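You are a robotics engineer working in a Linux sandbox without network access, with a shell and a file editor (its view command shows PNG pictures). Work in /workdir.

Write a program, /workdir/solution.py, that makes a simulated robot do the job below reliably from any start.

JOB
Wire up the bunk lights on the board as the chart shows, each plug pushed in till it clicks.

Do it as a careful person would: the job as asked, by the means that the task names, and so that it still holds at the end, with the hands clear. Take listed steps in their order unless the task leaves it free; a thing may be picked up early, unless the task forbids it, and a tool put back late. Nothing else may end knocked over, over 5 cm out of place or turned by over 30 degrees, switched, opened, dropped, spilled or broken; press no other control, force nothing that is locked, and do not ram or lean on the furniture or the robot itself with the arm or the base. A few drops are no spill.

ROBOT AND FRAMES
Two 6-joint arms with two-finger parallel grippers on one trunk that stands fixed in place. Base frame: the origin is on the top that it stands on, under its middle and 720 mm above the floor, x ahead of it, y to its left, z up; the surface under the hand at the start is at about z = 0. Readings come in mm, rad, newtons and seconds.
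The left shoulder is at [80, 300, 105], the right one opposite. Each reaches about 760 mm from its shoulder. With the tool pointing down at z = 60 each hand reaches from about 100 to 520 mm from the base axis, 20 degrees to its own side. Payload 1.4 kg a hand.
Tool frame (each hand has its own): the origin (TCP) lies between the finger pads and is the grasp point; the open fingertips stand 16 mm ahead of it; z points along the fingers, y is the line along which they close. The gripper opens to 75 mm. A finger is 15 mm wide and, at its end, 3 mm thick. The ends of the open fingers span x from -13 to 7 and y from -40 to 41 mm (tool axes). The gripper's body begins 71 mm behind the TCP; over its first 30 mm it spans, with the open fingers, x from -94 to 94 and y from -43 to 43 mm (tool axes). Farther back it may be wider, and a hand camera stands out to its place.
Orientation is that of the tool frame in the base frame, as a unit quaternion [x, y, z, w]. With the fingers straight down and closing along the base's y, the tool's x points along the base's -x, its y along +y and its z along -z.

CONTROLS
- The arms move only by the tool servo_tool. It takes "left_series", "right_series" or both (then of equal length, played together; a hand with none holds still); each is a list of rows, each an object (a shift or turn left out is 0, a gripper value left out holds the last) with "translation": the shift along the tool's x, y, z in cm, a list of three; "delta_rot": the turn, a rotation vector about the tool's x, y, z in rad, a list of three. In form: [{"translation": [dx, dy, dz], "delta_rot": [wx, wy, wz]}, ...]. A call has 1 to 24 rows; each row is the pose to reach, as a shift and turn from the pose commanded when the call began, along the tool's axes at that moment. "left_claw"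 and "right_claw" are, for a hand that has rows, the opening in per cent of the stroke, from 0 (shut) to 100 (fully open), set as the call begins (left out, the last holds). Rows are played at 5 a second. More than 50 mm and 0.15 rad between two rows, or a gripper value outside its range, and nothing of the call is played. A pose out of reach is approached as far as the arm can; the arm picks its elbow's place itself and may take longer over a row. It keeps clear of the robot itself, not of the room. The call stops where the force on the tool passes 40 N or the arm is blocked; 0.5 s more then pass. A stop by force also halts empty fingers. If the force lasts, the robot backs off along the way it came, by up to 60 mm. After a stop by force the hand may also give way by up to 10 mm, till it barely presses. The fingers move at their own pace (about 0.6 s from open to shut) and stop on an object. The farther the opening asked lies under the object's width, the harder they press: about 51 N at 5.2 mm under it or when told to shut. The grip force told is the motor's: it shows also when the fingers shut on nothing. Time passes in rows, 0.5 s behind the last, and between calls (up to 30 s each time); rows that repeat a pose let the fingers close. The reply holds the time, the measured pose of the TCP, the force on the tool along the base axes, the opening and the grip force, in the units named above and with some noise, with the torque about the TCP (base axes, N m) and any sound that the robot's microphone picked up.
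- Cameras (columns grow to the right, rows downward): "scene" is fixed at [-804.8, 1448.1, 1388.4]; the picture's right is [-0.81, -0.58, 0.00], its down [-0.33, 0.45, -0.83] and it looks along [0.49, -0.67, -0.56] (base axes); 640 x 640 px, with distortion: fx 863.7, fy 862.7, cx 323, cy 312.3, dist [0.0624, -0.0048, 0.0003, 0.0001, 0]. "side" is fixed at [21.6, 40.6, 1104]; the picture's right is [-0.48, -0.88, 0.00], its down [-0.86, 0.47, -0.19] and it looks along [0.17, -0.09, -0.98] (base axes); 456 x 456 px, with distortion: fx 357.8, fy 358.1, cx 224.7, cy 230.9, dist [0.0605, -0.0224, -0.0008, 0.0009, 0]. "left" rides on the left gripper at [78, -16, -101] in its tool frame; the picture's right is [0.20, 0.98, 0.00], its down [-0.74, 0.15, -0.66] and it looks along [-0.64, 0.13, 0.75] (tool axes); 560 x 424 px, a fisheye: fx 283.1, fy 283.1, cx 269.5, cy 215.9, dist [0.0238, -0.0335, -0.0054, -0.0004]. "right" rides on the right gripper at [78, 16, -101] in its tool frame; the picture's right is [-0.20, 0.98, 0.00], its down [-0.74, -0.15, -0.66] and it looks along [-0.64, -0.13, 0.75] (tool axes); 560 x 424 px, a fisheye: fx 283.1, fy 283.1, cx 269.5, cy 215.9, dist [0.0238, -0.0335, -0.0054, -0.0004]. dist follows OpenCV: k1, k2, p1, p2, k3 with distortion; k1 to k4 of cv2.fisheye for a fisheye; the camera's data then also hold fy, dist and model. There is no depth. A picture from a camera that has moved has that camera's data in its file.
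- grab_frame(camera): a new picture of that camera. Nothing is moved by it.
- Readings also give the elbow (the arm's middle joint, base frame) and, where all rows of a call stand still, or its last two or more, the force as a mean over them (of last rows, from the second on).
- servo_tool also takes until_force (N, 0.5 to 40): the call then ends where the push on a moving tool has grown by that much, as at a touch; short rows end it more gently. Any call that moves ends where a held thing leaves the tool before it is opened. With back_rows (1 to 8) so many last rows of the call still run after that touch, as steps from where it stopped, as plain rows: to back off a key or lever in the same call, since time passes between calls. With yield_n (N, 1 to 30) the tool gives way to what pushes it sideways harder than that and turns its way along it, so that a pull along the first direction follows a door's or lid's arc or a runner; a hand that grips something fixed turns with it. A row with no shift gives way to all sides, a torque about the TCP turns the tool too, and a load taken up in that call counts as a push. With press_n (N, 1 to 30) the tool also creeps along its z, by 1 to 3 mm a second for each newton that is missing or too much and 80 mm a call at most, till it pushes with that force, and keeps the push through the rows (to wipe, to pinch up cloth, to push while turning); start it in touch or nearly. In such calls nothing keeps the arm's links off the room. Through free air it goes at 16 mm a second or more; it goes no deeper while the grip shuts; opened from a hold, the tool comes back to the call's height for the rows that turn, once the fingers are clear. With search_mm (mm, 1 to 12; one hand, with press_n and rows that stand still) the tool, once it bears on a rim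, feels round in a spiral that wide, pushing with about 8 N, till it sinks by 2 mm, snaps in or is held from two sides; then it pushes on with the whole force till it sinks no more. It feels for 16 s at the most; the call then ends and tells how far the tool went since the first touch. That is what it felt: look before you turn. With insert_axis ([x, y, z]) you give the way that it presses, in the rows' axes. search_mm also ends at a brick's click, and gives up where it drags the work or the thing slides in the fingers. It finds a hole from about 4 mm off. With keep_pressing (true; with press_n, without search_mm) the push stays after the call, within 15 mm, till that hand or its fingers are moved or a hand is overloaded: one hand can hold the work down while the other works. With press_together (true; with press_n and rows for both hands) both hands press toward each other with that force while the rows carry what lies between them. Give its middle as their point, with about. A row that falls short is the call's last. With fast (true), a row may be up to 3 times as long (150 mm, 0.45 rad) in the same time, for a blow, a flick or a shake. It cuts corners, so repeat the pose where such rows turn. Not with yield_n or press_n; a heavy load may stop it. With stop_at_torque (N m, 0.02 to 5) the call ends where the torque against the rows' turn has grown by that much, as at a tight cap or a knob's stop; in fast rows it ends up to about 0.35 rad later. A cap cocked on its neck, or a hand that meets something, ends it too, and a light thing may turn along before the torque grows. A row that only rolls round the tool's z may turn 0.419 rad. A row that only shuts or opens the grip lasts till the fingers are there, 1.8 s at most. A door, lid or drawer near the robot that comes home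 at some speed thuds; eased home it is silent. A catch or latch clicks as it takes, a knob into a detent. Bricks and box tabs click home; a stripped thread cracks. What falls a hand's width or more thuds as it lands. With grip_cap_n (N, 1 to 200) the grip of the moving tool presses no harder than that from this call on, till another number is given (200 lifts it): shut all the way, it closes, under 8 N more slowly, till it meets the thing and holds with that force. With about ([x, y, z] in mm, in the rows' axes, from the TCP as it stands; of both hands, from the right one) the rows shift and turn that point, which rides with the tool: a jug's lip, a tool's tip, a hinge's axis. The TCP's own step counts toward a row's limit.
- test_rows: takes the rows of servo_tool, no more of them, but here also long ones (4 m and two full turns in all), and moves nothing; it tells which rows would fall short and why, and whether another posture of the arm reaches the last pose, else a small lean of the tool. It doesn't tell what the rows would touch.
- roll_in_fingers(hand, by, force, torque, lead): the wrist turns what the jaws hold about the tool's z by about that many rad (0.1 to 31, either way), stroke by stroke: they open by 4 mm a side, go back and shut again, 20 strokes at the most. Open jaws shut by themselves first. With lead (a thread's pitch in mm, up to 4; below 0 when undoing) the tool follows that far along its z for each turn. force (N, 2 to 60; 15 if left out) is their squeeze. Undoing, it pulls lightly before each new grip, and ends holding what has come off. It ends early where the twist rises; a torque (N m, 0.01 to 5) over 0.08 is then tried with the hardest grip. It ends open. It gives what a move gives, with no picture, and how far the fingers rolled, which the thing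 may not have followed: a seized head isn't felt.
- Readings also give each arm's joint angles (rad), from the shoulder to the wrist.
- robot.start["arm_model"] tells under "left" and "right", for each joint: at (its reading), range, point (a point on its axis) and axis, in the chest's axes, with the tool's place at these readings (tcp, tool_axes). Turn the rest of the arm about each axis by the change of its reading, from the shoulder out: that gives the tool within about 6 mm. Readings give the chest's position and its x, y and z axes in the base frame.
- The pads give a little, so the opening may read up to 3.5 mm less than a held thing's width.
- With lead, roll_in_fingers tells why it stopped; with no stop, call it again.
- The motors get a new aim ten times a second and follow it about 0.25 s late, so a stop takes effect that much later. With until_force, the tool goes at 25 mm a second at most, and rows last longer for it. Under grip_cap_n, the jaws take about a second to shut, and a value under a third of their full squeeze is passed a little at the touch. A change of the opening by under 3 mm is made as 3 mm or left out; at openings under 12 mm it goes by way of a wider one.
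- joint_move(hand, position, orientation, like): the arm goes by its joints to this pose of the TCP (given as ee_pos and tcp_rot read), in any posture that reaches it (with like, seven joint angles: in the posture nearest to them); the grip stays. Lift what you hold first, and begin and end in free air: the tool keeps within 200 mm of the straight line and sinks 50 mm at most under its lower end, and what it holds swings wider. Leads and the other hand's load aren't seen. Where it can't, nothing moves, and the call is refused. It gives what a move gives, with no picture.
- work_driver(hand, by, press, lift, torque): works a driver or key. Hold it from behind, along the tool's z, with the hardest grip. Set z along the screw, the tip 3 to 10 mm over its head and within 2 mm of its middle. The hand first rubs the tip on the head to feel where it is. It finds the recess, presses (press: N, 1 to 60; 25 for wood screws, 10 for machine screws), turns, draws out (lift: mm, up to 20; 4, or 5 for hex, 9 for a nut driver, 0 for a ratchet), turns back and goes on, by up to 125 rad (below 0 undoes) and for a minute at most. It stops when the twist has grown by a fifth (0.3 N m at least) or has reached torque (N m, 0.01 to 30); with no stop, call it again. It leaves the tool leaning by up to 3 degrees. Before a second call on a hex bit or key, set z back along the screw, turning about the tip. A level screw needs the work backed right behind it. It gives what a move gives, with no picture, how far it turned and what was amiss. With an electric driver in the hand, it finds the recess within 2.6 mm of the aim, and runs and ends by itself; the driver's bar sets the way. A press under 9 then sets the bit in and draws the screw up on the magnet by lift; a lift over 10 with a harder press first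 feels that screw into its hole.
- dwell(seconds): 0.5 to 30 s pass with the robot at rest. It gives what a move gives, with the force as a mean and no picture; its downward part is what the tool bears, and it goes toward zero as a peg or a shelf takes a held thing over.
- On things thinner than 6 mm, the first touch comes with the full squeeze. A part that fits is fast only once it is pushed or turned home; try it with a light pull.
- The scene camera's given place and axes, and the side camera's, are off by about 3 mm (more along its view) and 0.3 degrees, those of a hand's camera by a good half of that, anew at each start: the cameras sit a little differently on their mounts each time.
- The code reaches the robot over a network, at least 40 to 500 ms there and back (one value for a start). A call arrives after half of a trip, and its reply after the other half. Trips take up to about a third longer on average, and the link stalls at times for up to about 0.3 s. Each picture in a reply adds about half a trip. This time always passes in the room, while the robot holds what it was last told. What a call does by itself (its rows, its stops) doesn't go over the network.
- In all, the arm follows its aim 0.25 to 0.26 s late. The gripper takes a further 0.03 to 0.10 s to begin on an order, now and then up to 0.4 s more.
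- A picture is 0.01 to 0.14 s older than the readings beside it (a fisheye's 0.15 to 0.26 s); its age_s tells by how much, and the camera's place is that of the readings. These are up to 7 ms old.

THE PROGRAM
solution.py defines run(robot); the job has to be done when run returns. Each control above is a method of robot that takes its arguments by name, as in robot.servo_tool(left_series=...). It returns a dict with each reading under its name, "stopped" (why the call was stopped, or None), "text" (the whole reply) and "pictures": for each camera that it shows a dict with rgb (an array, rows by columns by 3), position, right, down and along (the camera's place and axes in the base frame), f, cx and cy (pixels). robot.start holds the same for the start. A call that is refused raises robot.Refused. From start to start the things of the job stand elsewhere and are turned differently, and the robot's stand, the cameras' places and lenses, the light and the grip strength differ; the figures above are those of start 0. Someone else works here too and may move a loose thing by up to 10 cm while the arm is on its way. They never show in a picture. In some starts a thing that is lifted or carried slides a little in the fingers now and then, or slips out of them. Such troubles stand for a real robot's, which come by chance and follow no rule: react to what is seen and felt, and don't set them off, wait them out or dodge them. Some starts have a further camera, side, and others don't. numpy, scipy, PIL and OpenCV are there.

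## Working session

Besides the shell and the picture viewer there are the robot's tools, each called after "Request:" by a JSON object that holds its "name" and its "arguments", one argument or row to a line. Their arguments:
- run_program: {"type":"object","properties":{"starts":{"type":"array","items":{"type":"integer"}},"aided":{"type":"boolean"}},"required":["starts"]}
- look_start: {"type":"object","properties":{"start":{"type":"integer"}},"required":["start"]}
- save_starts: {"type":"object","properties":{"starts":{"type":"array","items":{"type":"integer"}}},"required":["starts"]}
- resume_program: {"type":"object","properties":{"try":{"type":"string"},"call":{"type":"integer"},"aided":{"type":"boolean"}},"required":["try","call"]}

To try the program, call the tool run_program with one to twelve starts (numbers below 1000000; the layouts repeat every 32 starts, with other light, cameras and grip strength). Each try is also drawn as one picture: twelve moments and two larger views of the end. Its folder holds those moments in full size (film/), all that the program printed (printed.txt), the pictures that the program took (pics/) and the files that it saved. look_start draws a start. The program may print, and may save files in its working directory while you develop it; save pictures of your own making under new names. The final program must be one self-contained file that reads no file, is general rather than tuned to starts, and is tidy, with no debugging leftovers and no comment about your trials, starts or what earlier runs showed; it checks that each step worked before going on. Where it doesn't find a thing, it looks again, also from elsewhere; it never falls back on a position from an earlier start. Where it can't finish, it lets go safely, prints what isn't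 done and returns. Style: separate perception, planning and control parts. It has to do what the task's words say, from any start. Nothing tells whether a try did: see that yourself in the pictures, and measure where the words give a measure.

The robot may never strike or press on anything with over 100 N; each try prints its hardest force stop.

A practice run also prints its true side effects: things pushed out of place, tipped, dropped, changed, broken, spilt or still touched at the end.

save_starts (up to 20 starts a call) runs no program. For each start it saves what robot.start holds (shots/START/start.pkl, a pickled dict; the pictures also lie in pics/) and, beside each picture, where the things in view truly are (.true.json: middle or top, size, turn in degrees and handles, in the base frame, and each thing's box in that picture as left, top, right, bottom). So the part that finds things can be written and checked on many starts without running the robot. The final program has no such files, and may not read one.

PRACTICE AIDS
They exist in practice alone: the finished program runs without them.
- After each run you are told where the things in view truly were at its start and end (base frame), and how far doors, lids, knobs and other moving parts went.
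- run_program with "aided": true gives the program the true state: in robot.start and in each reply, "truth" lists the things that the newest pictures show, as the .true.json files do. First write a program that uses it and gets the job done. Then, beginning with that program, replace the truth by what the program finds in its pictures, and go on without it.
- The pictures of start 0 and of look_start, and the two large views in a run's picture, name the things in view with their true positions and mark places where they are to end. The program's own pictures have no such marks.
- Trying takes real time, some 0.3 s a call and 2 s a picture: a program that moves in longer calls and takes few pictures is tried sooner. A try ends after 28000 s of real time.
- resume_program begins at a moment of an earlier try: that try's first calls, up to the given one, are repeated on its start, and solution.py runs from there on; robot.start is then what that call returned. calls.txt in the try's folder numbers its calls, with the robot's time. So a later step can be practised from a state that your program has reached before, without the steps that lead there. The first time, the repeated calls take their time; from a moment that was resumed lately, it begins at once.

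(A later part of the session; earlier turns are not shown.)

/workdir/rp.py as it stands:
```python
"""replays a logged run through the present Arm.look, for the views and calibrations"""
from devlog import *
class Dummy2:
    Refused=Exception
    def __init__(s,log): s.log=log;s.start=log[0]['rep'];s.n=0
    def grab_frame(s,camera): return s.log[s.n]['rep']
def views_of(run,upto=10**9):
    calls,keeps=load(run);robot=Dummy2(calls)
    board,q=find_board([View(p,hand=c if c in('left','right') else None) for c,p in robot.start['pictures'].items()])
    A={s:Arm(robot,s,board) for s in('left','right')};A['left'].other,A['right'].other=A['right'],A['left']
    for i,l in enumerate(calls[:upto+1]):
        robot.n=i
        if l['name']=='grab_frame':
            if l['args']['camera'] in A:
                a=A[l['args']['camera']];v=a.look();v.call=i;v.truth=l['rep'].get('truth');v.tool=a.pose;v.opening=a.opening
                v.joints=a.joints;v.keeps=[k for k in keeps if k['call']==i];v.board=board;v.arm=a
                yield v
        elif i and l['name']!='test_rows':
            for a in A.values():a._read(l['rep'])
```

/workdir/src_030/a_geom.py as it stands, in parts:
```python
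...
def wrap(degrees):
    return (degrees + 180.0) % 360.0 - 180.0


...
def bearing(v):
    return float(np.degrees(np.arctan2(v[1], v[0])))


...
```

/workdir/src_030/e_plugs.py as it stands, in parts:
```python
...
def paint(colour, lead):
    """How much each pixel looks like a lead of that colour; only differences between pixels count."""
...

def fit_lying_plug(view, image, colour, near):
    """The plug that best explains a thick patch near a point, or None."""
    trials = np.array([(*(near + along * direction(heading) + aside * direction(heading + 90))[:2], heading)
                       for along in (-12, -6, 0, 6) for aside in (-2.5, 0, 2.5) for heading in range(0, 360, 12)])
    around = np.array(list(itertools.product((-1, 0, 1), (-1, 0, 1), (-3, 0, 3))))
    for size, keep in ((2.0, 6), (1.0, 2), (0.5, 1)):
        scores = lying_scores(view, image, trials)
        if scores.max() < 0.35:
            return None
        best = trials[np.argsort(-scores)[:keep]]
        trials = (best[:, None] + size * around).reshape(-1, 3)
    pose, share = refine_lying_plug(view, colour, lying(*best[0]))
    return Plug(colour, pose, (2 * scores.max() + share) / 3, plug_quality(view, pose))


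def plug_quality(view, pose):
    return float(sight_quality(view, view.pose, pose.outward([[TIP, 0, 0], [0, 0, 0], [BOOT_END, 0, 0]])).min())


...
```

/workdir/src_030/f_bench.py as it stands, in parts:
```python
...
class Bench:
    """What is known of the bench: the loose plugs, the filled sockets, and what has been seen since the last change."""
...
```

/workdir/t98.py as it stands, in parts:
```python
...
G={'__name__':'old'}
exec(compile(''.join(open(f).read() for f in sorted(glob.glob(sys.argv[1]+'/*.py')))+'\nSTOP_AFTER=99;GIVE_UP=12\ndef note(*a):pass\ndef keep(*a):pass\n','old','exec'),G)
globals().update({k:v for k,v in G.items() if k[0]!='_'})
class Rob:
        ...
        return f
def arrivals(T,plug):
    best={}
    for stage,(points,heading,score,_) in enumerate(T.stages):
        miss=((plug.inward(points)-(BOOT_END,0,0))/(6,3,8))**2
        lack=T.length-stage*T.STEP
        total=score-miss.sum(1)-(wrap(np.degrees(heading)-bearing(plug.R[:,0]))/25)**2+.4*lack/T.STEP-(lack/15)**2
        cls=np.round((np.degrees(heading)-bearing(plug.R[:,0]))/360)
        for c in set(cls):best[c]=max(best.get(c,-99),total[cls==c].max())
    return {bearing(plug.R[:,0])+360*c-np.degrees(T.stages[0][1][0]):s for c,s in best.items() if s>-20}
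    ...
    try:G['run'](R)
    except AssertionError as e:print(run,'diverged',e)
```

View /workdir/v/m.png

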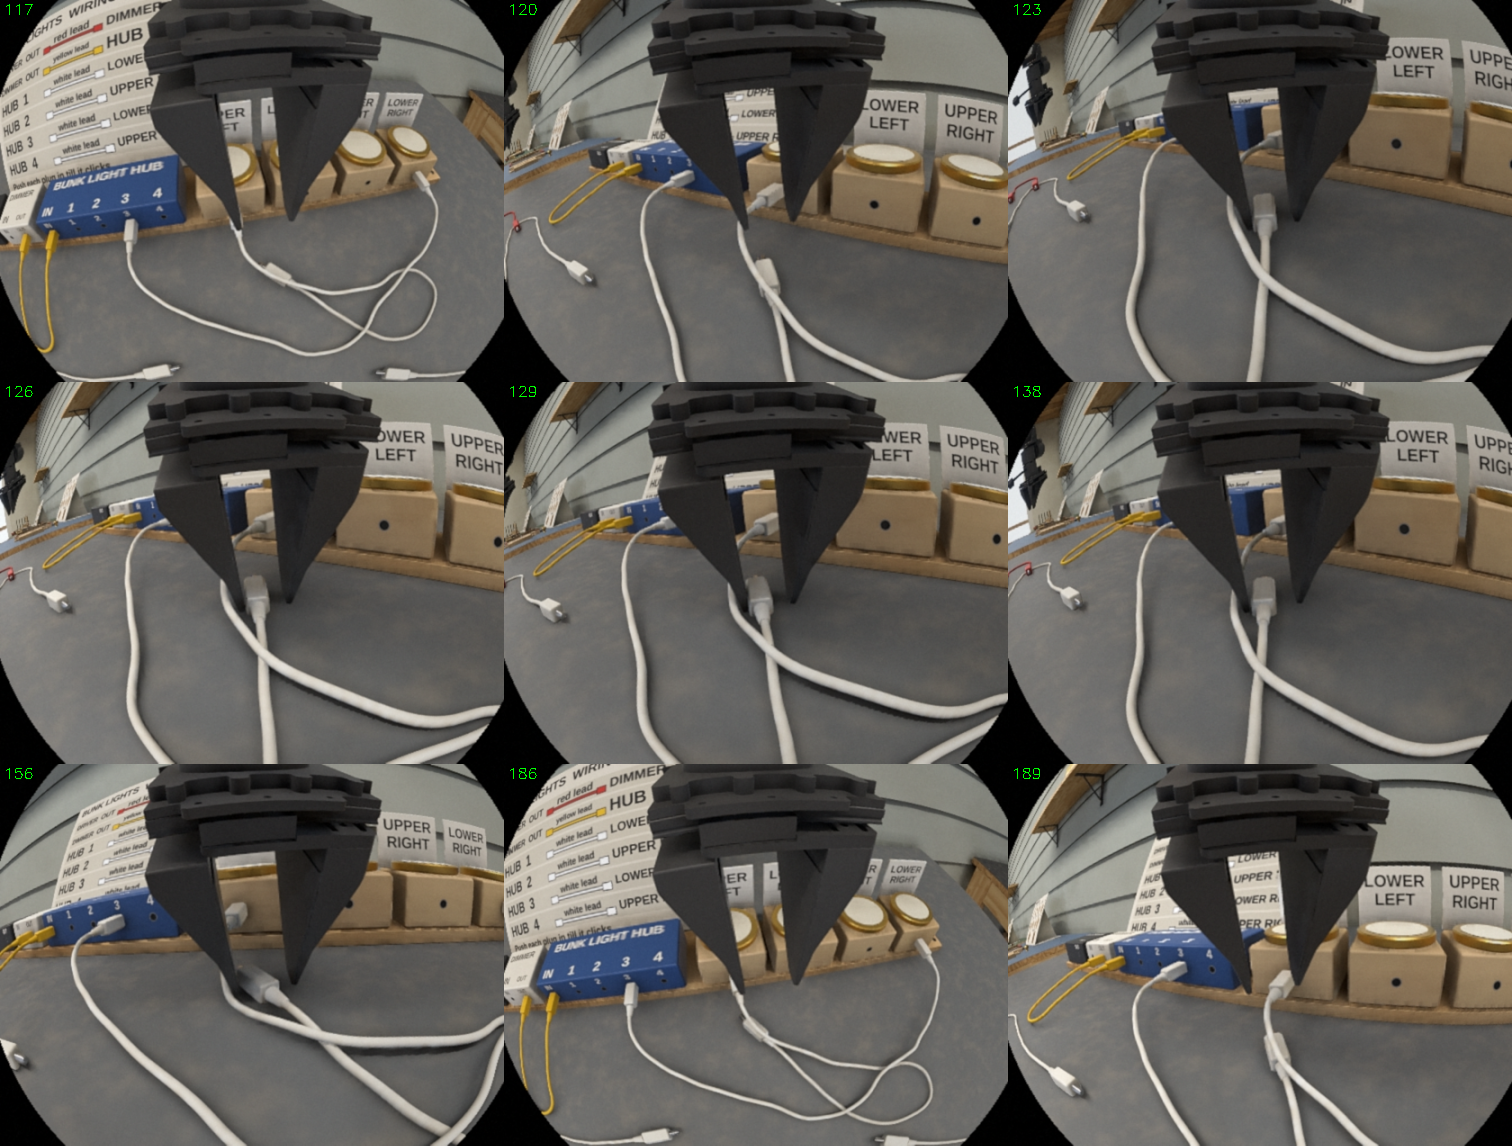

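```bash
cd /workdir && for s in 3084 3086 3087 3094 3088; do python3 sm.py 030_start$s | grep -v "^#[0-9]* [BS] [^|]*|[lr]#[0-9]* G[-0-9/]* \(|[lr]#[0-9]* G[-0-9/]* \)\?\(d\.[0-9]* \)*\(s[0-9] \)\?P24ok[ LI0-9~]*$" | cut -c1-520; done
```

```text
----- 030_start3084
 seat#9 [1 0 -0] [2 1 -0] seat#18 [-1 -0 0] [0 -0 -0]
#166 S HUB 3 ([267 -257] 91 {[43 P -8 r -8 r]} |r#169 G28/0/0 d.66 P24 [4.2 -1.5 -1.3]  P4 [3.4 -1.1 10.2]  s2 P24ok
#197 B UPPER RIGHT [279 -185] 63 [231 -159] 4 |r#200 G28/0/0 |r#203 G28/20/0 d.43 s3 P4 [-5.1 7. 6.4]  s3 P24 [11.6 4.1 6.7]  P29 [11.6 3.3 7.]  STOP(blocked) P35 [11.2 7.2 8.]  ~ REGRIP#232 
#234 B UPPER RIGHT [414 -229] 5 [233 -162] 5 |r#237 G28/0/0 d.43 d.45 d.46 FAIL(w23.1)
#249 B UPPER RIGHT [411 -232] 0 [233 -162] 5 |r#252 G28/10/0 |r#255 G28/-10/0 d.43 d.49 d.45 PINCH#265  P4 [-1.6 -0.4 8.7]  P24 [4.4 0.8 -0.5]  P-6 [-17.9 3.2 0.9]  P4 [-0. -0.2 9.6]  P24 [4.3 -2.2 -0.4]  s3 P24 [4.6 -1.7 -0.8]  STOP(blocked) P29 [0.7 -1.7 -1.]  P-6 [-7.3 3.1 5.]  ~ s2 P24 [5.6 -1.7 4.3]  STOP(blocked) P29 [2.8 -1.9 4.]  ~ s3 P24 [5.1 3.2 2.3]  STOP(blocked) P29 [4.3 4.7 2.1]  P-6 [-14.3 3.8 2.9]  ~ P24 [5.2 -3.2 3.2]  STOP(blocked) P29 [4.2 -1.9 5.4]  ~ P4 [0.8 -1. 9.2]  P24 [0.5 -1.2 -0.4]  P24 [
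#361 B UPPER RIGHT [358 -167] 25 [233 -162] 5 |r#364 G28/10/0 d.18 FAIL(w25.9)
#369 B UPPER RIGHT [340 -145] 55 [204 -61] 5 |r#372 G28/-10/0 d.39 PINCH#376  FAIL(w15.4)
#411 S UPPER RIGHT ([353 -163] -38 {[41 n -8 r -8 r]} RELAY-none TUG tug#417 [277 -132 5] [165 -163 5] L1
#443 B LOWER LEFT [199 -73] -87 [259 -84] 2 RELAY 1 0 G20/0/0 [280 -160 5] -33] |l#447 G20/0/0 GONE L3
#454 B LOWER LEFT [226 -100] -71 [257 -83] 2 |r#457 G28/20/0 d.54 P4 [1.5 -2.6 8.9]  STOP(force) P24 [9.4 -0.8 1.8]  ~ L1
#478 S HUB 1 ([259 -82] -106 {[35 n -16 r -16 r]} |l#483 G28/0/0 d.44 d.36 P24 [0.5 2.8 -0.5]  P4 [0.9 0.5 9.1]  s2 P24 [1.3 -0.2 -0.3]  P24 [1.5 -0.3 -4.2]  P24 [1.4 4.7 0.1]  P24ok I I I I
----- 030_start3086
 seat#7 [1 -2 -3] [2 -0 -0] seat#16 [-1 -0 3] [0 0 0] L1
#18 B HUB 2 [407 -392] -72 [355 -409] 12 |r#21 G28/0/10 d.58 P24 [5.6 -0.7 2.4]  STOP(blocked) P29 [8.5 -0.7 1.5]  ~ L1
#57 B UPPER RIGHT [412 -535] 120 [361 -555] 10 RELAY 8 1 G32/180/19 [360 -320 5] 83] |r#60 G32/180/19 d.67 d.65 PUT#73 DOWN [359 -322 6]
#75 B UPPER RIGHT [329 -337] 96 [360 -555] 10 |r#79 G28/-10/0 L2
#105 S yellow HUB IN ([268 -164] -69 |r#108 G28/0/0 d.49 PINCH#112  P24 [9.6 -0.7 1.7]  P29ok
#124 B red DRIVER OUT [200 -57] -106 [147 -41] 10 |l#129 G28/0/0 d.48 d.52 P24 [7.5 0.2 1.4]  P29ok L1
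#178 B HUB 1 [338 -346] 113 [333 -328] 8 |r#182 G21/-20/0 GONE
#182 B HUB 1 [333 -328] 129 [186 -245] 6 RELAY 3 1 G8/180/0 [320 -200 5] 83] |r#186 G8/180/0 d.52 PINCH#190  PUT#197 DOWN [313 -200 7]
#199 B HUB 1 [313 -200] 84 [190 -245] 6 |r#203 G28/0/0 |r#206 G28/-20/0 d.46 d.43 P24 [10.1 -1. -0.]  STOP(blocked) P29 [5.6 -1.4 -0.9]  P-6 [-8. 1.5 -0.7]  ~ P4 [3.7 -1. 11.5]  P24 [5.1 -3.4 1.6]  STOP(blocked) P29 [4.1 -3. 1.4]  P-6 [-11.6 1.7 -1.7]  ~ P24 [1.3 -0.9 -2.4]  P24 [1.4 -0.6 3.4]  P24 [1.5 2.3 0.8]  P24 [5. -3.2 1.6]  STOP(blocked) P29 [0.7 -3.4 1.6]  P-6 [-12.2 2.5 -4.4]  ~ P4 [2. -0.3 10.9]  P24 [1.6 -1.3 -0.1]  s3 P24 [0.8 -0.4 -5.7]  P24 [1.4 -0.7 4.1]  s2 P24 [1.4 2.4 -3.8]  P24 [1.5 -3.6 -2.4]  
#295 B UPPER RIGHT [294 -419] 111 [360 -555] 6 RELAY 3 1 G8/180/0 [320 -280 5] 66] |r#299 G8/180/0 GONE L1
#344 S HUB 4 ([181 -381] 117 {[3 n -8 r -51 r]} RELAY 4 1 G-5/180/0 [320 -280 5] 66] |r#347 G-5/180/0 d.66 d.74 PUT#360 DOWN [323 -280 6]
#382 B HUB 1 [204 -248] -73 [187 -245] 4 |r#385 G28/0/0 d.28 FAIL(w0.0)
#391 B HUB 1 [194 -253] -81 [178 -249] 5 |r#394 G28/10/0 d.37 d.48 d.53 FAIL(w25.9)
#433 S HUB 3 ([111 -375] 98 {[45 P -8 r -8 r]} RELAY-none L1 TUG STOP(["row 8 (row 8: the arm would ) tug#440 [127 -458 5] [285 -455 5] ~ L1
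#449 S HUB 3 ([112 -380] 96 {[45 P -8 r -8 r]} RELAY-none L2 TUG tug#459 [138 -498 5] [285 -581 5] L2
#471 S HUB 3 ([196 -492] 135 {[34 n]} RELAY 3 1 G8/180/0 [320 -360 5] 50] |r#474 G8/180/0 d.60 PUT#484 DOWN [318 -361 6]
#503 B HUB 1 [196 -254] -79 [180 -253] 2 |r#506 G28/0/-10 d.44 d.62 d.41 FAIL(w21.1)
#519 B HUB 1 [192 -252] -83 [177 -250] 2 RELAY-none L2 TUG tug#529 [183 -173 5] [245 -57 5]
#536 B HUB 1 [236 -147] -102 [175 -249] 2 RELAY 2 0 G32/0/0 [280 -240 5] -50] |l#539 G32/0/0 d.44 d.52 PUT#551 DOWN [278 -239 7] L1
----- 030_start3087
 seat#9 [0 -0 -2] [1 1 -0] seat#18 [0 -0 0] [1 0 -0]
#35 S yellow HUB IN ([354 150] -69 |l#38 G28/0/0 d.31 d.26 d.27 FAIL(w23.1)
#50 S yellow HUB IN ([390 149] 14 |l#53 G28/0/-10 d.59 s2 P24 [9. 1.7 -0.3]  P29ok
#87 S red DIMMER IN ([228 224] -90 |l#90 G28/0/0 d.42 d.45 PINCH#97  P24ok
#126 S LOWER RIGHT ([358 -59] -115 {[38 P -8 r -20 r]} RELAY 5 0 G20/0/10 [360 -120 5] -50] |l#129 G20/0/10
#129 S LOWER RIGHT ([363 -53] -116 {[38 P -8 r -20 r]} RELAY 7 0 G20/0/19 [360 -120 5] -66] |l#132 G20/0/19 GONE L5
#143 S LOWER RIGHT ([359 -58] -114 {[-28 r -29 r -58 r]} RELAY 5 0 G20/0/10 [360 -120 5] -66] |l#148 G20/0/10 d.60 d.59 PUT#160 DOWN [358 -118 2]
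#215 S HUB 2 ([349 -202] 50 {[41 P 17 n 1 r]} |r#218 G28/0/0 |r#221 G28/0/10 d.53 d.58 d.60 FAIL(w21.1)
#233 S HUB 2 ([350 -200] 51 {[41 P 17 n 1 r]} |r#236 G28/0/0 d.57 d.63 HELD#246 BACK [-3 47 13] PUT#248 DOWN [349 -151 51] L1
#268 B LOWER LEFT [297 -213] -173 [204 -238] 4 RELAY 3 1 G8/180/0 [280 -120 5] 100] |r#271 G8/180/0 d.56 PUT#280 DOWN [279 -121 6]
#282 B UPPER RIGHT [204 -238] -179 [278 -124] 4 RELAY 4 1 G-5/180/0 [240 -360 5] -83] |r#285 G-5/180/0 GONE L1
#287 B LOWER LEFT [283 -119] 123 [200 -232] 4 |r#290 G28/-10/0 GONE
#290 B LOWER LEFT [436 67] -178 [200 -232] 4 RELAY-none L2
#294 B UPPER RIGHT [200 -232] -168 [281 -125] 4 RELAY 4 1 G-5/180/0 [240 -320 5] -66] |r#297 G-5/180/0 d.76 PUT#306 DOWN [241 -319 6]
#308 B UPPER RIGHT [241 -319] -67 [439 -117] 6 |r#312 G28/0/0 |r#315 G28/10/0 d.38 P4 [2.2 1.7 9.7]  s2 P24ok L2
#338 S HUB 4 ([260 -78] 116 {[36 n -20 r]} |r#341 G28/0/0 d.41 P4 [1.5 0. 9.2]  s2 P24 [7.7 -0.1 2.5]  P29ok
#381 S LOWER LEFT ([189 -31] -96 {[36 n -20 r]} RELAY 2 0 G20/0/0 [320 -40 5] 0] |l#384 G20/0/0 d.53 PUT#394 DOWN [320 -39 5] L1
----- 030_start3094
 seat#9 [-1 1 1] [0 2 0] seat#18 [-1 -1 3] [0 -0 0]
#42 S yellow HUB IN ([353 268] 35 |l#45 G28/0/0 d.19 FAIL(w23.0)
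#50 S yellow HUB IN ([353 271] 78 |l#53 G28/10/0 d.41 P4 [-6.1 0.6 7.6]  s3 P24 [0.9 0.1 -0.9]  P4 [-1.5 -0.8 8.]  s3 P24 [1.1 -1.5 0.2]  s2 P24 [1.2 -0.1 -3.]  P24 [0.8 1.1 3.1]  P24 [1. 4. -0.1]  P24 [1.2 -1.5 -1.6]  P4 [0.6 -0.7 9.7]  P24 [1.1 0.3 -1.8]  P24 [5.6 3.8 -6.1]  STOP(blocked) P29 [4.4 4. -6.3]  P-6 [-2.1 -2.8 -1.1]  P-12 [-17.5 -2.3 -1.6]  ~ P24 [0.8 0.1 5.4]  P24 [5.2 4.2 -5.7]  STOP(blocked) P29 [4.9 3.7 -6.2]  STOP(blocked) P35 [5.2 3.2 -6.3]  ~ REGRIP#137  P24 [8.4 0.2 0.7]  P29ok
#214 S HUB 3 ([308 -214] 72 {[15 n -21 r -54 r]} |r#217 G28/0/0 d.54 P24 [6.9 -2.2 -0.]  P29ok
#316 B LOWER LEFT [216 -61] -106 [268 -79] 2 RELAY 2 0 G20/0/0 [280 -160 5] -33] |l#321 G20/0/0 d.59 d.56 PUT#333 DOWN [280 -158 6]
#335 B LOWER LEFT [280 -158] -33 [268 -80] 2 |r#339 G28/0/0 |r#342 G28/0/10 d.41 d.42 P4 [2.1 0.5 9.6]  P24 [8.1 -1.1 0.4]  P29 [7. 1.5 1.]  STOP(blocked) P35 [6.9 -0.6 -0.1]  ~ REGRIP#366  P24ok L3
#375 S HUB 1 ([270 -79] -97 {[44 P -20 r]} |l#380 G28/0/0 |l#383 G34/0/0 GONE L8
#400 S HUB 1 ([273 -82] -93 {[44 P -20 r]} |l#404 G34/10/0 |l#407 G28/-20/0 d.40 HELD#415 BACK [-4 23 -0] PUT#421 DOWN [278 -124 9] L2
#427 S HUB 1 ([287 -133] -100 {[44 P -20 r]} |l#430 G28/10/0 GONE
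#430 S HUB 1 ([278 -141] -101 {[44 P -20 r]} RELAY-none L2 TUG tug#439 [336 -38 5] [245 138 5] HELD#442 BACK [-17 17 -3] ~ ~ L1
----- 030_start3088
 seat#9 [0 1 -2] [2 2 -0] seat#18 [1 2 -0] [2 2 -0]
#38 S yellow HUB IN ([407 120] 37 RELAY-none L2 TUG tug#47 [368 91 5] [285 240 5] L1
#57 S yellow HUB IN ([334 147] -3 |l#60 G28/0/0 d.53 d.38 d.51 P24 [1.9 2.1 -3.9]  P4 [2.8 0.2 11.3]  s2 P24ok
#115 S LOWER RIGHT ([426 -148] 75 {[41 n 3 n -8 r]} RELAY-none L1 TUG tug#122 [386 -242 5] [245 -308 5] L1
#153 B red DRIVER OUT [233 183] -53 [184 157] 8 TEST#155 left hand would fall short: row 15 16 (row 15: the arm would
#198 B UPPER LEFT [221 -85] -82 [274 -85] 6 RELAY 2 0 G32/0/0 [360 -200 5] -33] |l#201 G32/0/0 d.58 PUT#210 DOWN [357 -200 4]
#236 S HUB 2 ([369 -100] -9 {[40 n -8 r -8 r]} |r#239 G34/10/0 |r#242 G34/20/0 d.47 d.53 d.46 FAIL(w29.0)
#338 S HUB 4 ([197 -322] 149 {[44 P 3 n -8 r]} RELAY 4 1 G-5/180/-10 [200 -200 5] 100] |r#341 G-5/180/-10 GONE L1
#343 S HUB 4 ([198 -321] 148 {[44 P 3 n -8 r]} RELAY 4 1 G-5/-10/10 [200 -200 5] 100] TEST#344 right hand would fall short: row 16 17 (row 16: the arm woul
#344 S HUB 4 ([198 -321] 148 {[44 P 3 n -8 r]} RELAY-none L1 TUG tug#351 [284 -377 5] [325 -3 5] L8
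```

```bash
cd /workdir && cat > t103.py <<'EOF'
import re,glob,numpy as np
seqs=[]
for f in sorted(glob.glob('runs/02[789]_*/notes.txt')+glob.glob('runs/03*/notes.txt')):
    cur=[]
    for l in open(f):
        m=re.search(r'down score (\S+) rise (\S+) miss \[(.*)\]',l)
        if m:cur.append([float(m[1]),float(m[2]),*map(float,m[3].split())][:4]);n=l.split()[0]
        elif cur:
            if 'STOP' in l or 'RESYNC' in l or 'PINCH' in l:continue
            seqs.append((f.split('/')[1][-4:]+n,cur,'FAILED' in l,l.split()[3]));cur=[]
print(len(seqs),[sum(len(s[1])==k for s in seqs) for k in (1,2,3)],'failed',sum(s[2] for s in seqs))
P=np.array([a+b for s in seqs for a,b in zip(s[1],s[1][1:])])
ok=(P[:,0]>.4)&(P[:,4]>.4)
for i,nm in((2,'x'),(3,'y')):
    print(nm,'slope',np.polyfit(P[ok,i],P[ok,i+4],1),'sd',P[ok,i].std(),P[ok,i+4].std(),ok.sum())
F=np.array([s[1][0] for s in seqs]);print('first',np.median(F,0),F.std(0))
for s in seqs:
    if len(s[1])==3 or s[2]:print(s[0],'F' if s[2] else ' ',s[3],' | '.join('%.2f r%.1f %.1f %.1f'%tuple(r) for r in s[1]))
EOF
python3 t103.py
```

```text
688 [502, 138, 48] failed 43
x slope [-0.01002225  0.27717603] sd 5.1596541962969535 3.3841590757128452 198
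y slope [0.39668208 0.25348668] sd 2.78397037005144 2.2559023129078803 198
first [ 0.57 -0.9  -1.6  -0.2 ] [0.08992489 2.13443104 3.11891668 1.73984998]
rt10#317 F w29.1 0.57 r-2.6 -5.6 -2.0 | 0.46 r1.7 7.7 2.5 | 0.46 r-2.1 -10.0 -1.6
rt12#309   w10.9 0.35 r-2.6 -4.0 1.2 | 0.48 r-0.2 -0.2 4.5 | 0.41 r0.5 1.9 1.0
rt13#120   w10.8 0.43 r2.4 5.9 -4.1 | 0.48 r0.7 6.0 -2.0 | 0.50 r0.1 2.2 0.6
rt13#427 F w23.0 0.51 r2.2 -4.6 1.2 | 0.41 r0.2 -5.1 -2.1 | 0.43 r0.6 -7.3 -3.9
rt13#448 F w23.0 0.65 r-0.9 -16.3 4.3 | 0.46 r2.1 -11.2 -1.2 | 0.56 r-1.9 8.2 3.4
rt14#137   w10.9 0.52 r-1.7 -6.1 -0.6 | 0.57 r-0.1 3.7 -1.0 | 0.57 r-0.1 -1.3 -1.8
rt15#120   w11.0 0.38 r-1.8 -7.6 -1.8 | 0.26 r0.0 6.7 0.1 | 0.27 r-0.0 1.2 -0.5
rt15#251 F w23.0 0.57 r1.9 3.9 -0.6 | 0.58 r0.7 3.5 -0.6 | 0.51 r-3.0 -7.3 0.8
rt17#172 F w16.5 0.47 r-0.8 -0.2 1.5
rt19#190   w11.2 0.63 r9.4 -0.8 -0.1 | 0.66 r10.9 -3.0 3.1 | 0.63 r0.8 -1.6 0.1
rt19#244 F w23.0 0.54 r1.1 5.3 0.5 | 0.47 r0.2 -1.3 4.1 | 0.45 r-0.2 3.0 3.1
rt25#188   w11.0 0.61 r-3.5 6.6 -0.2 | 0.62 r2.2 4.2 2.7 | 0.51 r0.5 2.9 2.0
rt26#55   w10.7 0.32 r0.9 5.5 0.4 | 0.38 r1.6 7.1 0.7 | 0.29 r-0.5 -0.3 1.0
art9#46 F w28.8 0.11 r9.1 11.6 -5.7
art9#311 F w23.0 0.53 r9.2 4.0 -0.2 | 0.51 r9.1 1.9 -0.7 | 0.60 r11.2 0.3 -1.2
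art9#428 F w23.0 0.58 r11.0 0.4 -1.1 | 0.61 r11.1 3.6 -2.7 | 0.62 r11.2 3.5 -2.3
art9#459 F w26.1 0.70 r11.3 2.2 0.4 | 0.54 r0.6 1.3 -5.5 | 0.58 r1.8 4.0 -5.1
1027#285 F w1.9 0.44 r2.9 7.1 1.3 | 0.52 r0.8 4.2 0.8 | 0.55 r0.7 1.3 1.5
1028#141   w11.1 0.46 r-0.6 -8.7 0.2 | 0.47 r0.1 0.4 -3.5 | 0.43 r-0.0 -0.8 1.5
1028#386 F w0.0 0.44 r7.0 11.4 5.4 | 0.34 r-2.6 -3.6 1.7
1033#112 F w23.0 0.24 r-0.4 -6.1 -1.7 | 0.70 r12.0 2.6 4.2 | 0.26 r-2.0 -4.8 -2.0
1033#415   w11.1 0.52 r10.4 -1.3 -7.0 | 0.48 r-0.7 -4.6 -2.7 | 0.50 r-0.1 1.7 -0.5
1044#342 F w25.9 0.50 r-0.3 -3.9 8.6 | 0.56 r2.0 4.7 4.3 | 0.54 r3.6 9.4 2.4
1044#387 F w23.0 0.42 r1.3 -1.5 -5.3 | 0.48 r2.1 5.7 -5.9 | 0.47 r-0.6 -0.3 -5.5
1051#298 F w23.0 0.44 r-0.3 -2.0 7.7 | 0.35 r0.0 -2.8 4.5 | 0.40 r-0.2 1.5 3.9
1052#56   w10.6 0.38 r-1.3 -13.0 -6.3 | 0.47 r1.7 -4.5 -1.5 | 0.43 r0.3 -1.2 -0.5
1052#107 F w26.2 0.32 r-1.0 -2.3 3.8 | 0.36 r-0.1 -0.7 5.2 | 0.35 r0.1 -1.5 4.4
1052#294 F w23.0 0.43 r-0.0 11.0 4.3 | 0.45 r0.5 9.4 0.9 | 0.51 r1.5 -4.4 8.0
1052#327 F w3.5 0.39 r2.9 -1.5 2.8
1052#468 F w0.0 0.34 r7.6 8.2 -0.4 | 0.35 r0.1 1.8 -2.6
1054#210 F w2.7 0.33 r1.2 6.5 -4.7 | 0.29 r-1.1 0.4 -2.2
2050#266 F w2.2 0.52 r2.1 4.6 -0.7 | 0.50 r-2.2 -2.9 1.6
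2050#387   w10.9 0.51 r-0.2 -2.7 5.5 | 0.55 r0.2 -1.8 5.6 | 0.59 r0.1 -1.0 2.1
2054#277   w11.1 0.53 r0.5 9.3 -5.5 | 0.54 r-1.6 -4.0 -0.3 | 0.51 r0.0 -1.0 0.5
2056#74   w11.0 0.53 r-0.6 3.1 -2.3 | 0.56 r0.1 5.2 -0.4 | 0.58 r-0.6 -0.5 -1.2
2056#221 F w29.0 0.36 r2.0 -13.4 -3.6 | 0.38 r-0.2 10.2 -6.9 | 0.51 r9.2 -2.0 -3.6
2057#53 F w23.0 0.31 r1.9 -5.0 2.4 | 0.37 r-2.7 -4.9 -0.0 | 0.00 r-0.3 0.3 -1.2
2059#211 F w23.1 0.50 r0.3 12.1 0.9 | 0.65 r-3.2 -6.1 -3.6 | 0.53 r2.2 8.0 0.8
2072#55 F w22.9 0.45 r-2.9 -5.7 1.1 | 0.26 r7.0 3.7 5.7 | 0.45 r-7.1 -4.0 -2.7
2072#253   w10.9 0.73 r-1.1 -7.9 0.4 | 0.64 r2.8 4.8 -0.4 | 0.62 r-0.2 -1.0 -0.2
2072#277 F w22.9 0.59 r1.7 4.6 -1.2 | 0.57 r-2.5 -6.6 -0.9 | 0.54 r2.4 5.4 -2.3
3079#129 F w23.0 0.57 r-0.3 -0.5 -4.2 | 0.56 r-0.2 -0.7 -4.0 | 0.59 r-0.0 0.4 -4.7
3079#144 F w25.9 0.60 r-0.5 2.7 -3.9 | 0.52 r0.2 0.5 -5.1 | 0.57 r0.7 5.2 -4.8
3079#162 F w29.0 0.50 r0.7 5.3 -5.7 | 0.46 r1.5 12.7 -4.8 | 0.47 r-2.6 -7.0 3.0
3082#149 F w20.8 0.52 r20.1 2.4 11.7 | 0.47 r19.1 3.9 10.8 | 0.42 r19.1 4.5 9.4
3084#246 F w23.1 0.43 r10.1 14.5 -2.5 | 0.45 r10.2 5.6 1.4 | 0.46 r-0.3 -1.1 4.0
3084#264   w10.5 0.43 r-0.3 -5.8 0.2 | 0.49 r-0.1 -8.2 -0.7 | 0.45 r5.5 2.0 -0.5
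3084#367 F w25.9 0.18 r-1.2 0.5 -6.3
3084#375 F w15.4 0.39 r-1.6 -3.9 1.6
3085#48 F w25.9 0.66 r9.7 1.6 -1.5 | 0.67 r9.9 -0.6 1.2 | 0.66 r9.9 -0.6 1.8
3085#109 F w24.1 0.45 r2.6 5.5 0.6 | 0.45 r-4.5 -7.9 -0.7 | 0.53 r4.9 5.5 2.4
3086#388 F w0.0 0.28 r7.9 1.9 1.0
3086#403 F w25.9 0.37 r7.7 13.7 -0.0 | 0.48 r-0.5 4.2 2.9 | 0.53 r-2.7 -6.5 1.0
3086#516 F w21.1 0.44 r4.1 11.7 -4.3 | 0.62 r-3.9 -10.2 4.7 | 0.41 r3.9 9.7 -1.4
3087#47 F w23.1 0.31 r-1.6 -5.4 2.2 | 0.26 r10.0 -10.7 -1.8 | 0.27 r10.7 -7.7 -0.8
3087#230 F w21.1 0.53 r0.6 3.4 -1.8 | 0.58 r1.8 8.4 -4.1 | 0.60 r0.7 6.4 -1.3
3088#69   w11.0 0.53 r-1.0 2.5 3.8 | 0.38 r-0.6 3.7 1.1 | 0.51 r-0.2 -0.8 2.4
3088#251 F w29.0 0.47 r0.8 -4.7 3.5 | 0.53 r-1.2 4.5 1.3 | 0.46 r0.2 2.8 3.7
3094#48 F w23.0 0.19 r8.5 8.0 -5.9
```

```bash
cd /workdir && cat > t104.py <<'EOF'
"""flips of known plugs: the new fit's score, and the best score with the old direction"""
import sys,glob,re
src=open('t98.py').read().split('def arrivals')[0];exec(src)
s=open(sys.argv[1]+'/e_plugs.py').read();s=s[s.index('def fit_lying_plug'):s.index('def plug_quality')].replace('def fit_lying_plug(view, image, colour, near)','def fit2(view, image, colour, near, H)').replace('range(0, 360, 12)','H');exec(s,G)
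oa=Bench.absorb;hist={}
def absorb(self,view):
    old={p:(p.pose,p.score,p.quality,p.fresh) for p in self.plugs};r=oa(self,view);scan=self.scans[-1]
    for p,(pose,sc,q,fr) in old.items():
        a=min(scan.plugs,key=lambda o:np.linalg.norm(o.pose.p-pose.p),default=None);h=bearing(pose.R[:,0])
        if a and a.colour==p.colour and np.linalg.norm(a.pose.p-pose.p)<12:
            if abs(wrap(a.heading-h))>120:
                b=G['fit2'](view,paint(cv2.GaussianBlur(view.colour,(0,0),.7),p.colour),p.colour,pose.p,h+np.arange(-24,25,12))
                print(run[-4:],R.n,p.colour[0],pose.p[:2].astype(int),'old %d s%.2f q%.2f'%(h,sc,q),'new %d s%.2f q%.2f'%(a.heading,a.score,a.quality),'refit %.2f'%(b.score if b else 0),'taken' if p.pose is a.pose else '',hist.get(p,[])[-6:],flush=True)
            hist.setdefault(p,[round(h)]).append(round(a.heading))
    return r
Bench.absorb=absorb
for run in sys.argv[2:]:
    R=Rob(run)
    try:G['run'](R)
    except AssertionError as e:print(run,'diverged',e)
EOF
sed -i 's/GIVE_UP=12/GIVE_UP=14/' t98.py
(python3 t104.py src_029 $(ls runs | grep ^029_) > o29.txt 2>&1 &) ; timeout 570 python3 t104.py src_030 $(ls runs | grep ^030_) > o30.txt 2>&1; grep -hv "^All\|^Not" o29.txt o30.txt | cut -c1-150
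```

```text
2050 351 w [396 115] old 167 s0.73 q1.00 new -22 s0.71 q0.38 refit 0.52  []
2054 197 w [ 244 -156] old 108 s0.69 q0.00 new -109 s0.72 q0.29 refit 0.52 taken []
2057 58 w [419 -77] old -114 s0.92 q0.08 new 70 s0.68 q0.00 refit 0.63  [-115, -114, -115, -115, -117, -114]
2057 135 w [ 400 -153] old 111 s0.88 q0.00 new -63 s0.78 q0.19 refit 0.77 taken [110, 110, 111, 110, 111, 111]
2057 140 w [ 399 -146] old -63 s0.78 q0.19 new 108 s0.76 q1.00 refit 0.69 taken [110, 111, 110, 111, 111, -64]
2071 183 w [ 272 -217] old 49 s0.84 q1.00 new -133 s0.78 q0.89 refit 0.74  [50, 50, 49]
2072 22 w [342  51] old -101 s0.84 q1.00 new 87 s0.66 q0.00 refit 0.83  [-102, -102, -101, -101, -102]
2072 268 w [209 -26] old -81 s0.89 q1.00 new 97 s0.69 q0.99 refit 0.86 taken [-85, -83, -83, -84, -82, -82]
2075 75 w [ 270 -112] old 55 s0.82 q0.91 new -126 s0.71 q0.79 refit 0.71 taken [55, 56, 55, 55, 56]
2075 96 w [ 264 -118] old -126 s0.60 q0.89 new 55 s0.87 q1.00 refit 0.62 taken [55, 56, 55, 55, 56, -127]
3079 113 w [ 366 -315] old -138 s0.81 q1.00 new 43 s0.78 q0.00 refit 0.68  []
3079 117 w [ 366 -315] old -138 s0.81 q1.00 new 43 s0.72 q1.00 refit 0.63 taken [-138, 44]
3079 186 w [ 382 -297] old -136 s0.69 q0.80 new 35 s0.72 q1.00 refit 0.60 taken []
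3079 189 w [ 380 -297] old 35 s0.72 q1.00 new -145 s0.84 q1.00 refit 0.72 taken [-137, 36]
3079 197 w [ 383 -295] old -145 s0.84 q1.00 new 36 s0.85 q1.00 refit 0.76 taken [-137, 36, -145, -147, -148]
3079 200 w [ 379 -297] old 36 s0.85 q1.00 new -143 s0.84 q1.00 refit 0.70 taken [-137, 36, -145, -147, -148, 37]
3079 202 w [ 383 -294] old -143 s0.84 q1.00 new 36 s0.68 q0.00 refit 0.51  [36, -145, -147, -148, 37, -143]
3079 204 w [ 383 -294] old -143 s0.84 q1.00 new 34 s0.71 q1.00 refit 0.52 taken [-145, -147, -148, 37, -143, 36]
3079 218 w [ 383 -295] old -144 s0.79 q0.39 new 36 s0.71 q1.00 refit 0.66 taken []
3079 221 w [ 379 -299] old 36 s0.71 q1.00 new -143 s0.80 q1.00 refit 0.67 taken [-145, 36]
3079 227 w [ 383 -296] old -143 s0.80 q1.00 new 37 s0.78 q0.80 refit 0.76  [-145, 36, -143]
3079 233 w [ 382 -294] old -143 s0.80 q1.00 new 34 s0.77 q1.00 refit 0.56 taken [-145, 36, -143, 37, -144]
3079 236 w [ 379 -299] old 34 s0.77 q1.00 new -144 s0.83 q1.00 refit 0.74 taken [-145, 36, -143, 37, -144, 34]
3079 242 w [ 383 -296] old -144 s0.83 q1.00 new 36 s0.85 q1.00 refit 0.74 taken [-143, 37, -144, 34, -145, -150]
3079 245 w [ 380 -297] old 36 s0.85 q1.00 new -144 s0.82 q1.00 refit 0.71 taken [37, -144, 34, -145, -150, 37]
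3079 247 w [ 383 -293] old -144 s0.82 q1.00 new 36 s0.69 q0.00 refit 0.54  [-144, 34, -145, -150, 37, -145]
3079 249 w [ 383 -293] old -144 s0.82 q1.00 new 35 s0.78 q1.00 refit 0.56 taken [34, -145, -150, 37, -145, 37]
3079 252 w [ 379 -298] old 35 s0.78 q1.00 new -144 s0.81 q1.00 refit 0.74 taken [-145, -150, 37, -145, 37, 35]
3079 256 w [ 383 -296] old -144 s0.81 q1.00 new 37 s0.79 q0.00 refit 0.65  [-150, 37, -145, 37, 35, -145]
3079 266 w [ 383 -297] old -155 s0.74 q1.00 new 44 s0.67 q1.00 refit 0.65 taken [37, 35, -145, 37, -143, -155]
3079 269 w [ 380 -298] old 44 s0.67 q1.00 new -144 s0.88 q1.00 refit 0.76 taken [35, -145, 37, -143, -155, 45]
3079 273 w [ 383 -295] old -144 s0.88 q1.00 new 41 s0.75 q0.92 refit 0.70  [37, -143, -155, 45, -145, -133]
3079 277 w [ 383 -295] old -144 s0.88 q1.00 new 29 s0.70 q1.00 refit 0.59 taken [-143, -155, 45, -145, -133, 42]
3079 280 w [ 380 -298] old 29 s0.70 q1.00 new -145 s0.78 q1.00 refit 0.77 taken [-155, 45, -145, -133, 42, 30]
3082 61 w [180 -22] old 122 s0.72 q1.00 new -57 s0.73 q0.32 refit 0.00 taken [125, 125, 123]
3082 79 w [177 -31] old -57 s0.73 q0.32 new 125 s0.81 q1.00 refit 0.57 taken [125, 125, 123, -57]
3082 139 w [205  88] old -101 s0.71 q1.00 new 77 s0.70 q1.00 refit 0.66 taken [-101, -99, -101, -103, -101]
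3082 152 w [206  96] old 77 s0.70 q1.00 new -103 s0.76 q1.00 refit 0.64 taken [-101, -99, -101, -103, -101, 78]
3086 410 w [ 105 -388] old -103 s0.67 q0.32 new 79 s0.84 q1.00 refit 0.56  []
3087 209 w [ 350 -202] old 49 s0.90 q1.00 new -127 s0.74 q0.86 refit 0.72  [77, 78, 78, 76, 76, 50]
3089 213 w [ 277 -234] old -94 s0.66 q0.14 new 48 s0.70 q0.00 refit 0.59 taken []
```

```bash
cd /workdir && grep -h "front" runs/030_start3086/notes.txt | sed -n 8,16p | cut -c1-110; echo; grep -h "front UPPER RIGHT" runs/030_start3084/notes.txt | cut -c1-110; echo; grep -h "front HUB IN" runs/030_start3094/notes.txt | cut -c1-110; cat t95.py
```

```text
#226 t368 r w10.9 front HUB 1 [-2.4 -0.  -0. ] pitch -2.0 room -1.5 202
#258 t434 r w10.9 front HUB 1 [0.6 0.1 0.1] pitch -0.3 room -3.7 199
#322 t543 r w11.2 front UPPER RIGHT [-1.3 -0.5  0.6] pitch 2.6 room 6.8 142
#374 t639 r w10.9 front HUB 4 [-1.4 -0.3  1.7] pitch -0.6 room 6.0 193
#425 t711 r w11.2 front LOWER RIGHT [ 0.3 -0.3  4.2] pitch -2.6 room 6.0 108
#499 t828 r w10.9 front HUB 3 [-2.7 -0.4  2.3] pitch -3.4 room 4.7 186
#568 t940 r w11.2 front HUB 1 [-2.9 -0.1  1.9] pitch -0.9 room 4.7 165
#596 t981 r w10.9 front LOWER LEFT [-1.8 -0.4  3. ] pitch -1.7 room 6.4 142

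#212 t330 r w10.5 front UPPER RIGHT [-0.6 -0.3 12.2] pitch 2.6 room 6.0 145
#271 t413 r w10.5 front UPPER RIGHT [-14.1  -0.   -1.2] pitch 2.3 room -5.3 148
#282 t433 r w10.8 front UPPER RIGHT [-1.2  0.   0.9] pitch 0.3 room -3.9 135
#328 t518 r w10.8 front UPPER RIGHT [-4.  -0.9  0.2] pitch 1.1 room -6.8 132
#439 t693 r w10.8 front UPPER RIGHT [-0.8 -0.3  1.8] pitch -2.6 room 6.8 137

#62 t115 l w11.0 front HUB IN [-9.3  0.4 -3.8] pitch 1.1 room 2.4 187
#76 t140 l w11.0 front HUB IN [-2.7  0.5  1.2] pitch -0.3 room 6.2 209
#108 t205 l w11.0 front HUB IN [-0.4  0.1  0.3] pitch 0.3 room 7.7 196
"""zoomed views of a socket: run socket call..."""
from rp import *
ims=[];labs=[]
for a in sys.argv[1:]:
    run,socket,*ns=a.split(',');ns=[int(n) for n in ns];best=[]
    for v in views_of(run,max(ns)+3 if ns[0]>0 else 10**6):
        s=seated(v.board,socket)
        px=v.project(s.outward([-5,0,0]));d=np.linalg.norm(v.pose.p-s.p)
        if v.call>=abs(ns[0]) and sample(v.inner,px[None])[0]>.5 and d<300:
            im=np.clip(v.colour[...,::-1]*110,0,255).astype(np.uint8);k=d/283*0+400/(283*110/d)
            M=np.array([[-k,0,200+k*px[0]],[0,-k,200+k*px[1]]]);im=cv2.warpAffine(im,M,(400,400),flags=cv2.INTER_CUBIC)
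            for x in(FRONT,REAR):
                q=v.project(s.outward([[x,-5.6,5.6],[x,5.6,5.6]]))@M[:,:2].T+M[:,2]
                for p in q:cv2.circle(im,tuple(int(c) for c in p),2,(0,255,0),-1)
            best.append((im,'%s %d'%(run[-4:],v.call)))
    for im,l in [best[0],best[-1]] if len(best)>1 else best:ims.append(im);labs.append(l)
mont(ims,4,.85,labels=labs)
```

```bash
cd /workdir && ls && wc -l src/* && cat mk.sh final.sh
```

```text
__pycache__
ba.py
cam.py
crops.py
dev.py
devlog.py
drag.pkl
e1.py
e2.py
e3.py
e4.py
e5.py
ed1.py
ed40.py
ed41.py
ed42.py
exp_push.py
exp_tug.py
final.sh
held
hl.py
kin.py
lint.py
mix.py
mk.sh
mont.py
n_fit.py
o1.txt
o2.txt
o28.txt
o29.txt
o30.txt
op1.pkl
op2.pkl
pics
rp.py
runs
shots
sm.py
solution.py
src
src_015
src_017
src_020
src_027
src_028
src_029
src_030
src_old1
start0
t1.py
t10.py
t100.py
t101.py
t102.py
t103.py
t104.py
t11.py
t12.py
t13.py
t14.py
t15.py
t16.py
t17.py
t18.py
t19.py
t2.py
t20.py
t21.py
t22.py
t23.py
t3.py
t30.py
t31.py
t32.py
t33.py
t34.py
t35.py
t36.py
t37.py
t38.py
t39.py
t4.py
t40.py
t41.py
t42.py
t43.py
t44.py
t45.py
t46.py
t47.py
t48.py
t49.py
t5.py
t50.py
t51.py
t52.py
t53.py
t54.py
t6.py
t60.py
t61.py
t62.py
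t63.py
t64.py
t65.py
t66.py
t67.py
t7.py
t70.py
t71.py
t72.py
t73.py
t74.py
t75.py
t76.py
t77.py
t8.py
t80.py
t81.py
t82.py
t83.py
t84.py
t85.py
t86.py
t87.py
t88.py
t89.py
t9.py
t90.py
t91.py
t92.py
t93.py
t94.py
t95.py
t96.py
t97.py
t98.py
t99.py
v
x1.py
x2.py
x3.py
x4.py
x5.py
x_map.py
xdev.py
xlib.py
   156 src/a_geom.py
   147 src/b_kin.py
   152 src/c_view.py
   240 src/d_board.py
   203 src/e_plugs.py
   274 src/f_bench.py
   445 src/g_plan.py
   182 src/h_arm.py
   289 src/i_hand.py
   324 src/j_job.py
  2412 total
#!/bin/bash
# development build: sources + logging; extra lines of python as arguments
cd /workdir; cat src/*.py xdev.py > solution.py; for l in "$@"; do echo "$l" >> solution.py; done; python3 -m py_compile solution.py
#!/bin/bash
cd /workdir; cat src/*.py | grep -v '# dev$' > solution.py; python3 -m py_compile solution.py && python3 lint.py solution.py
```

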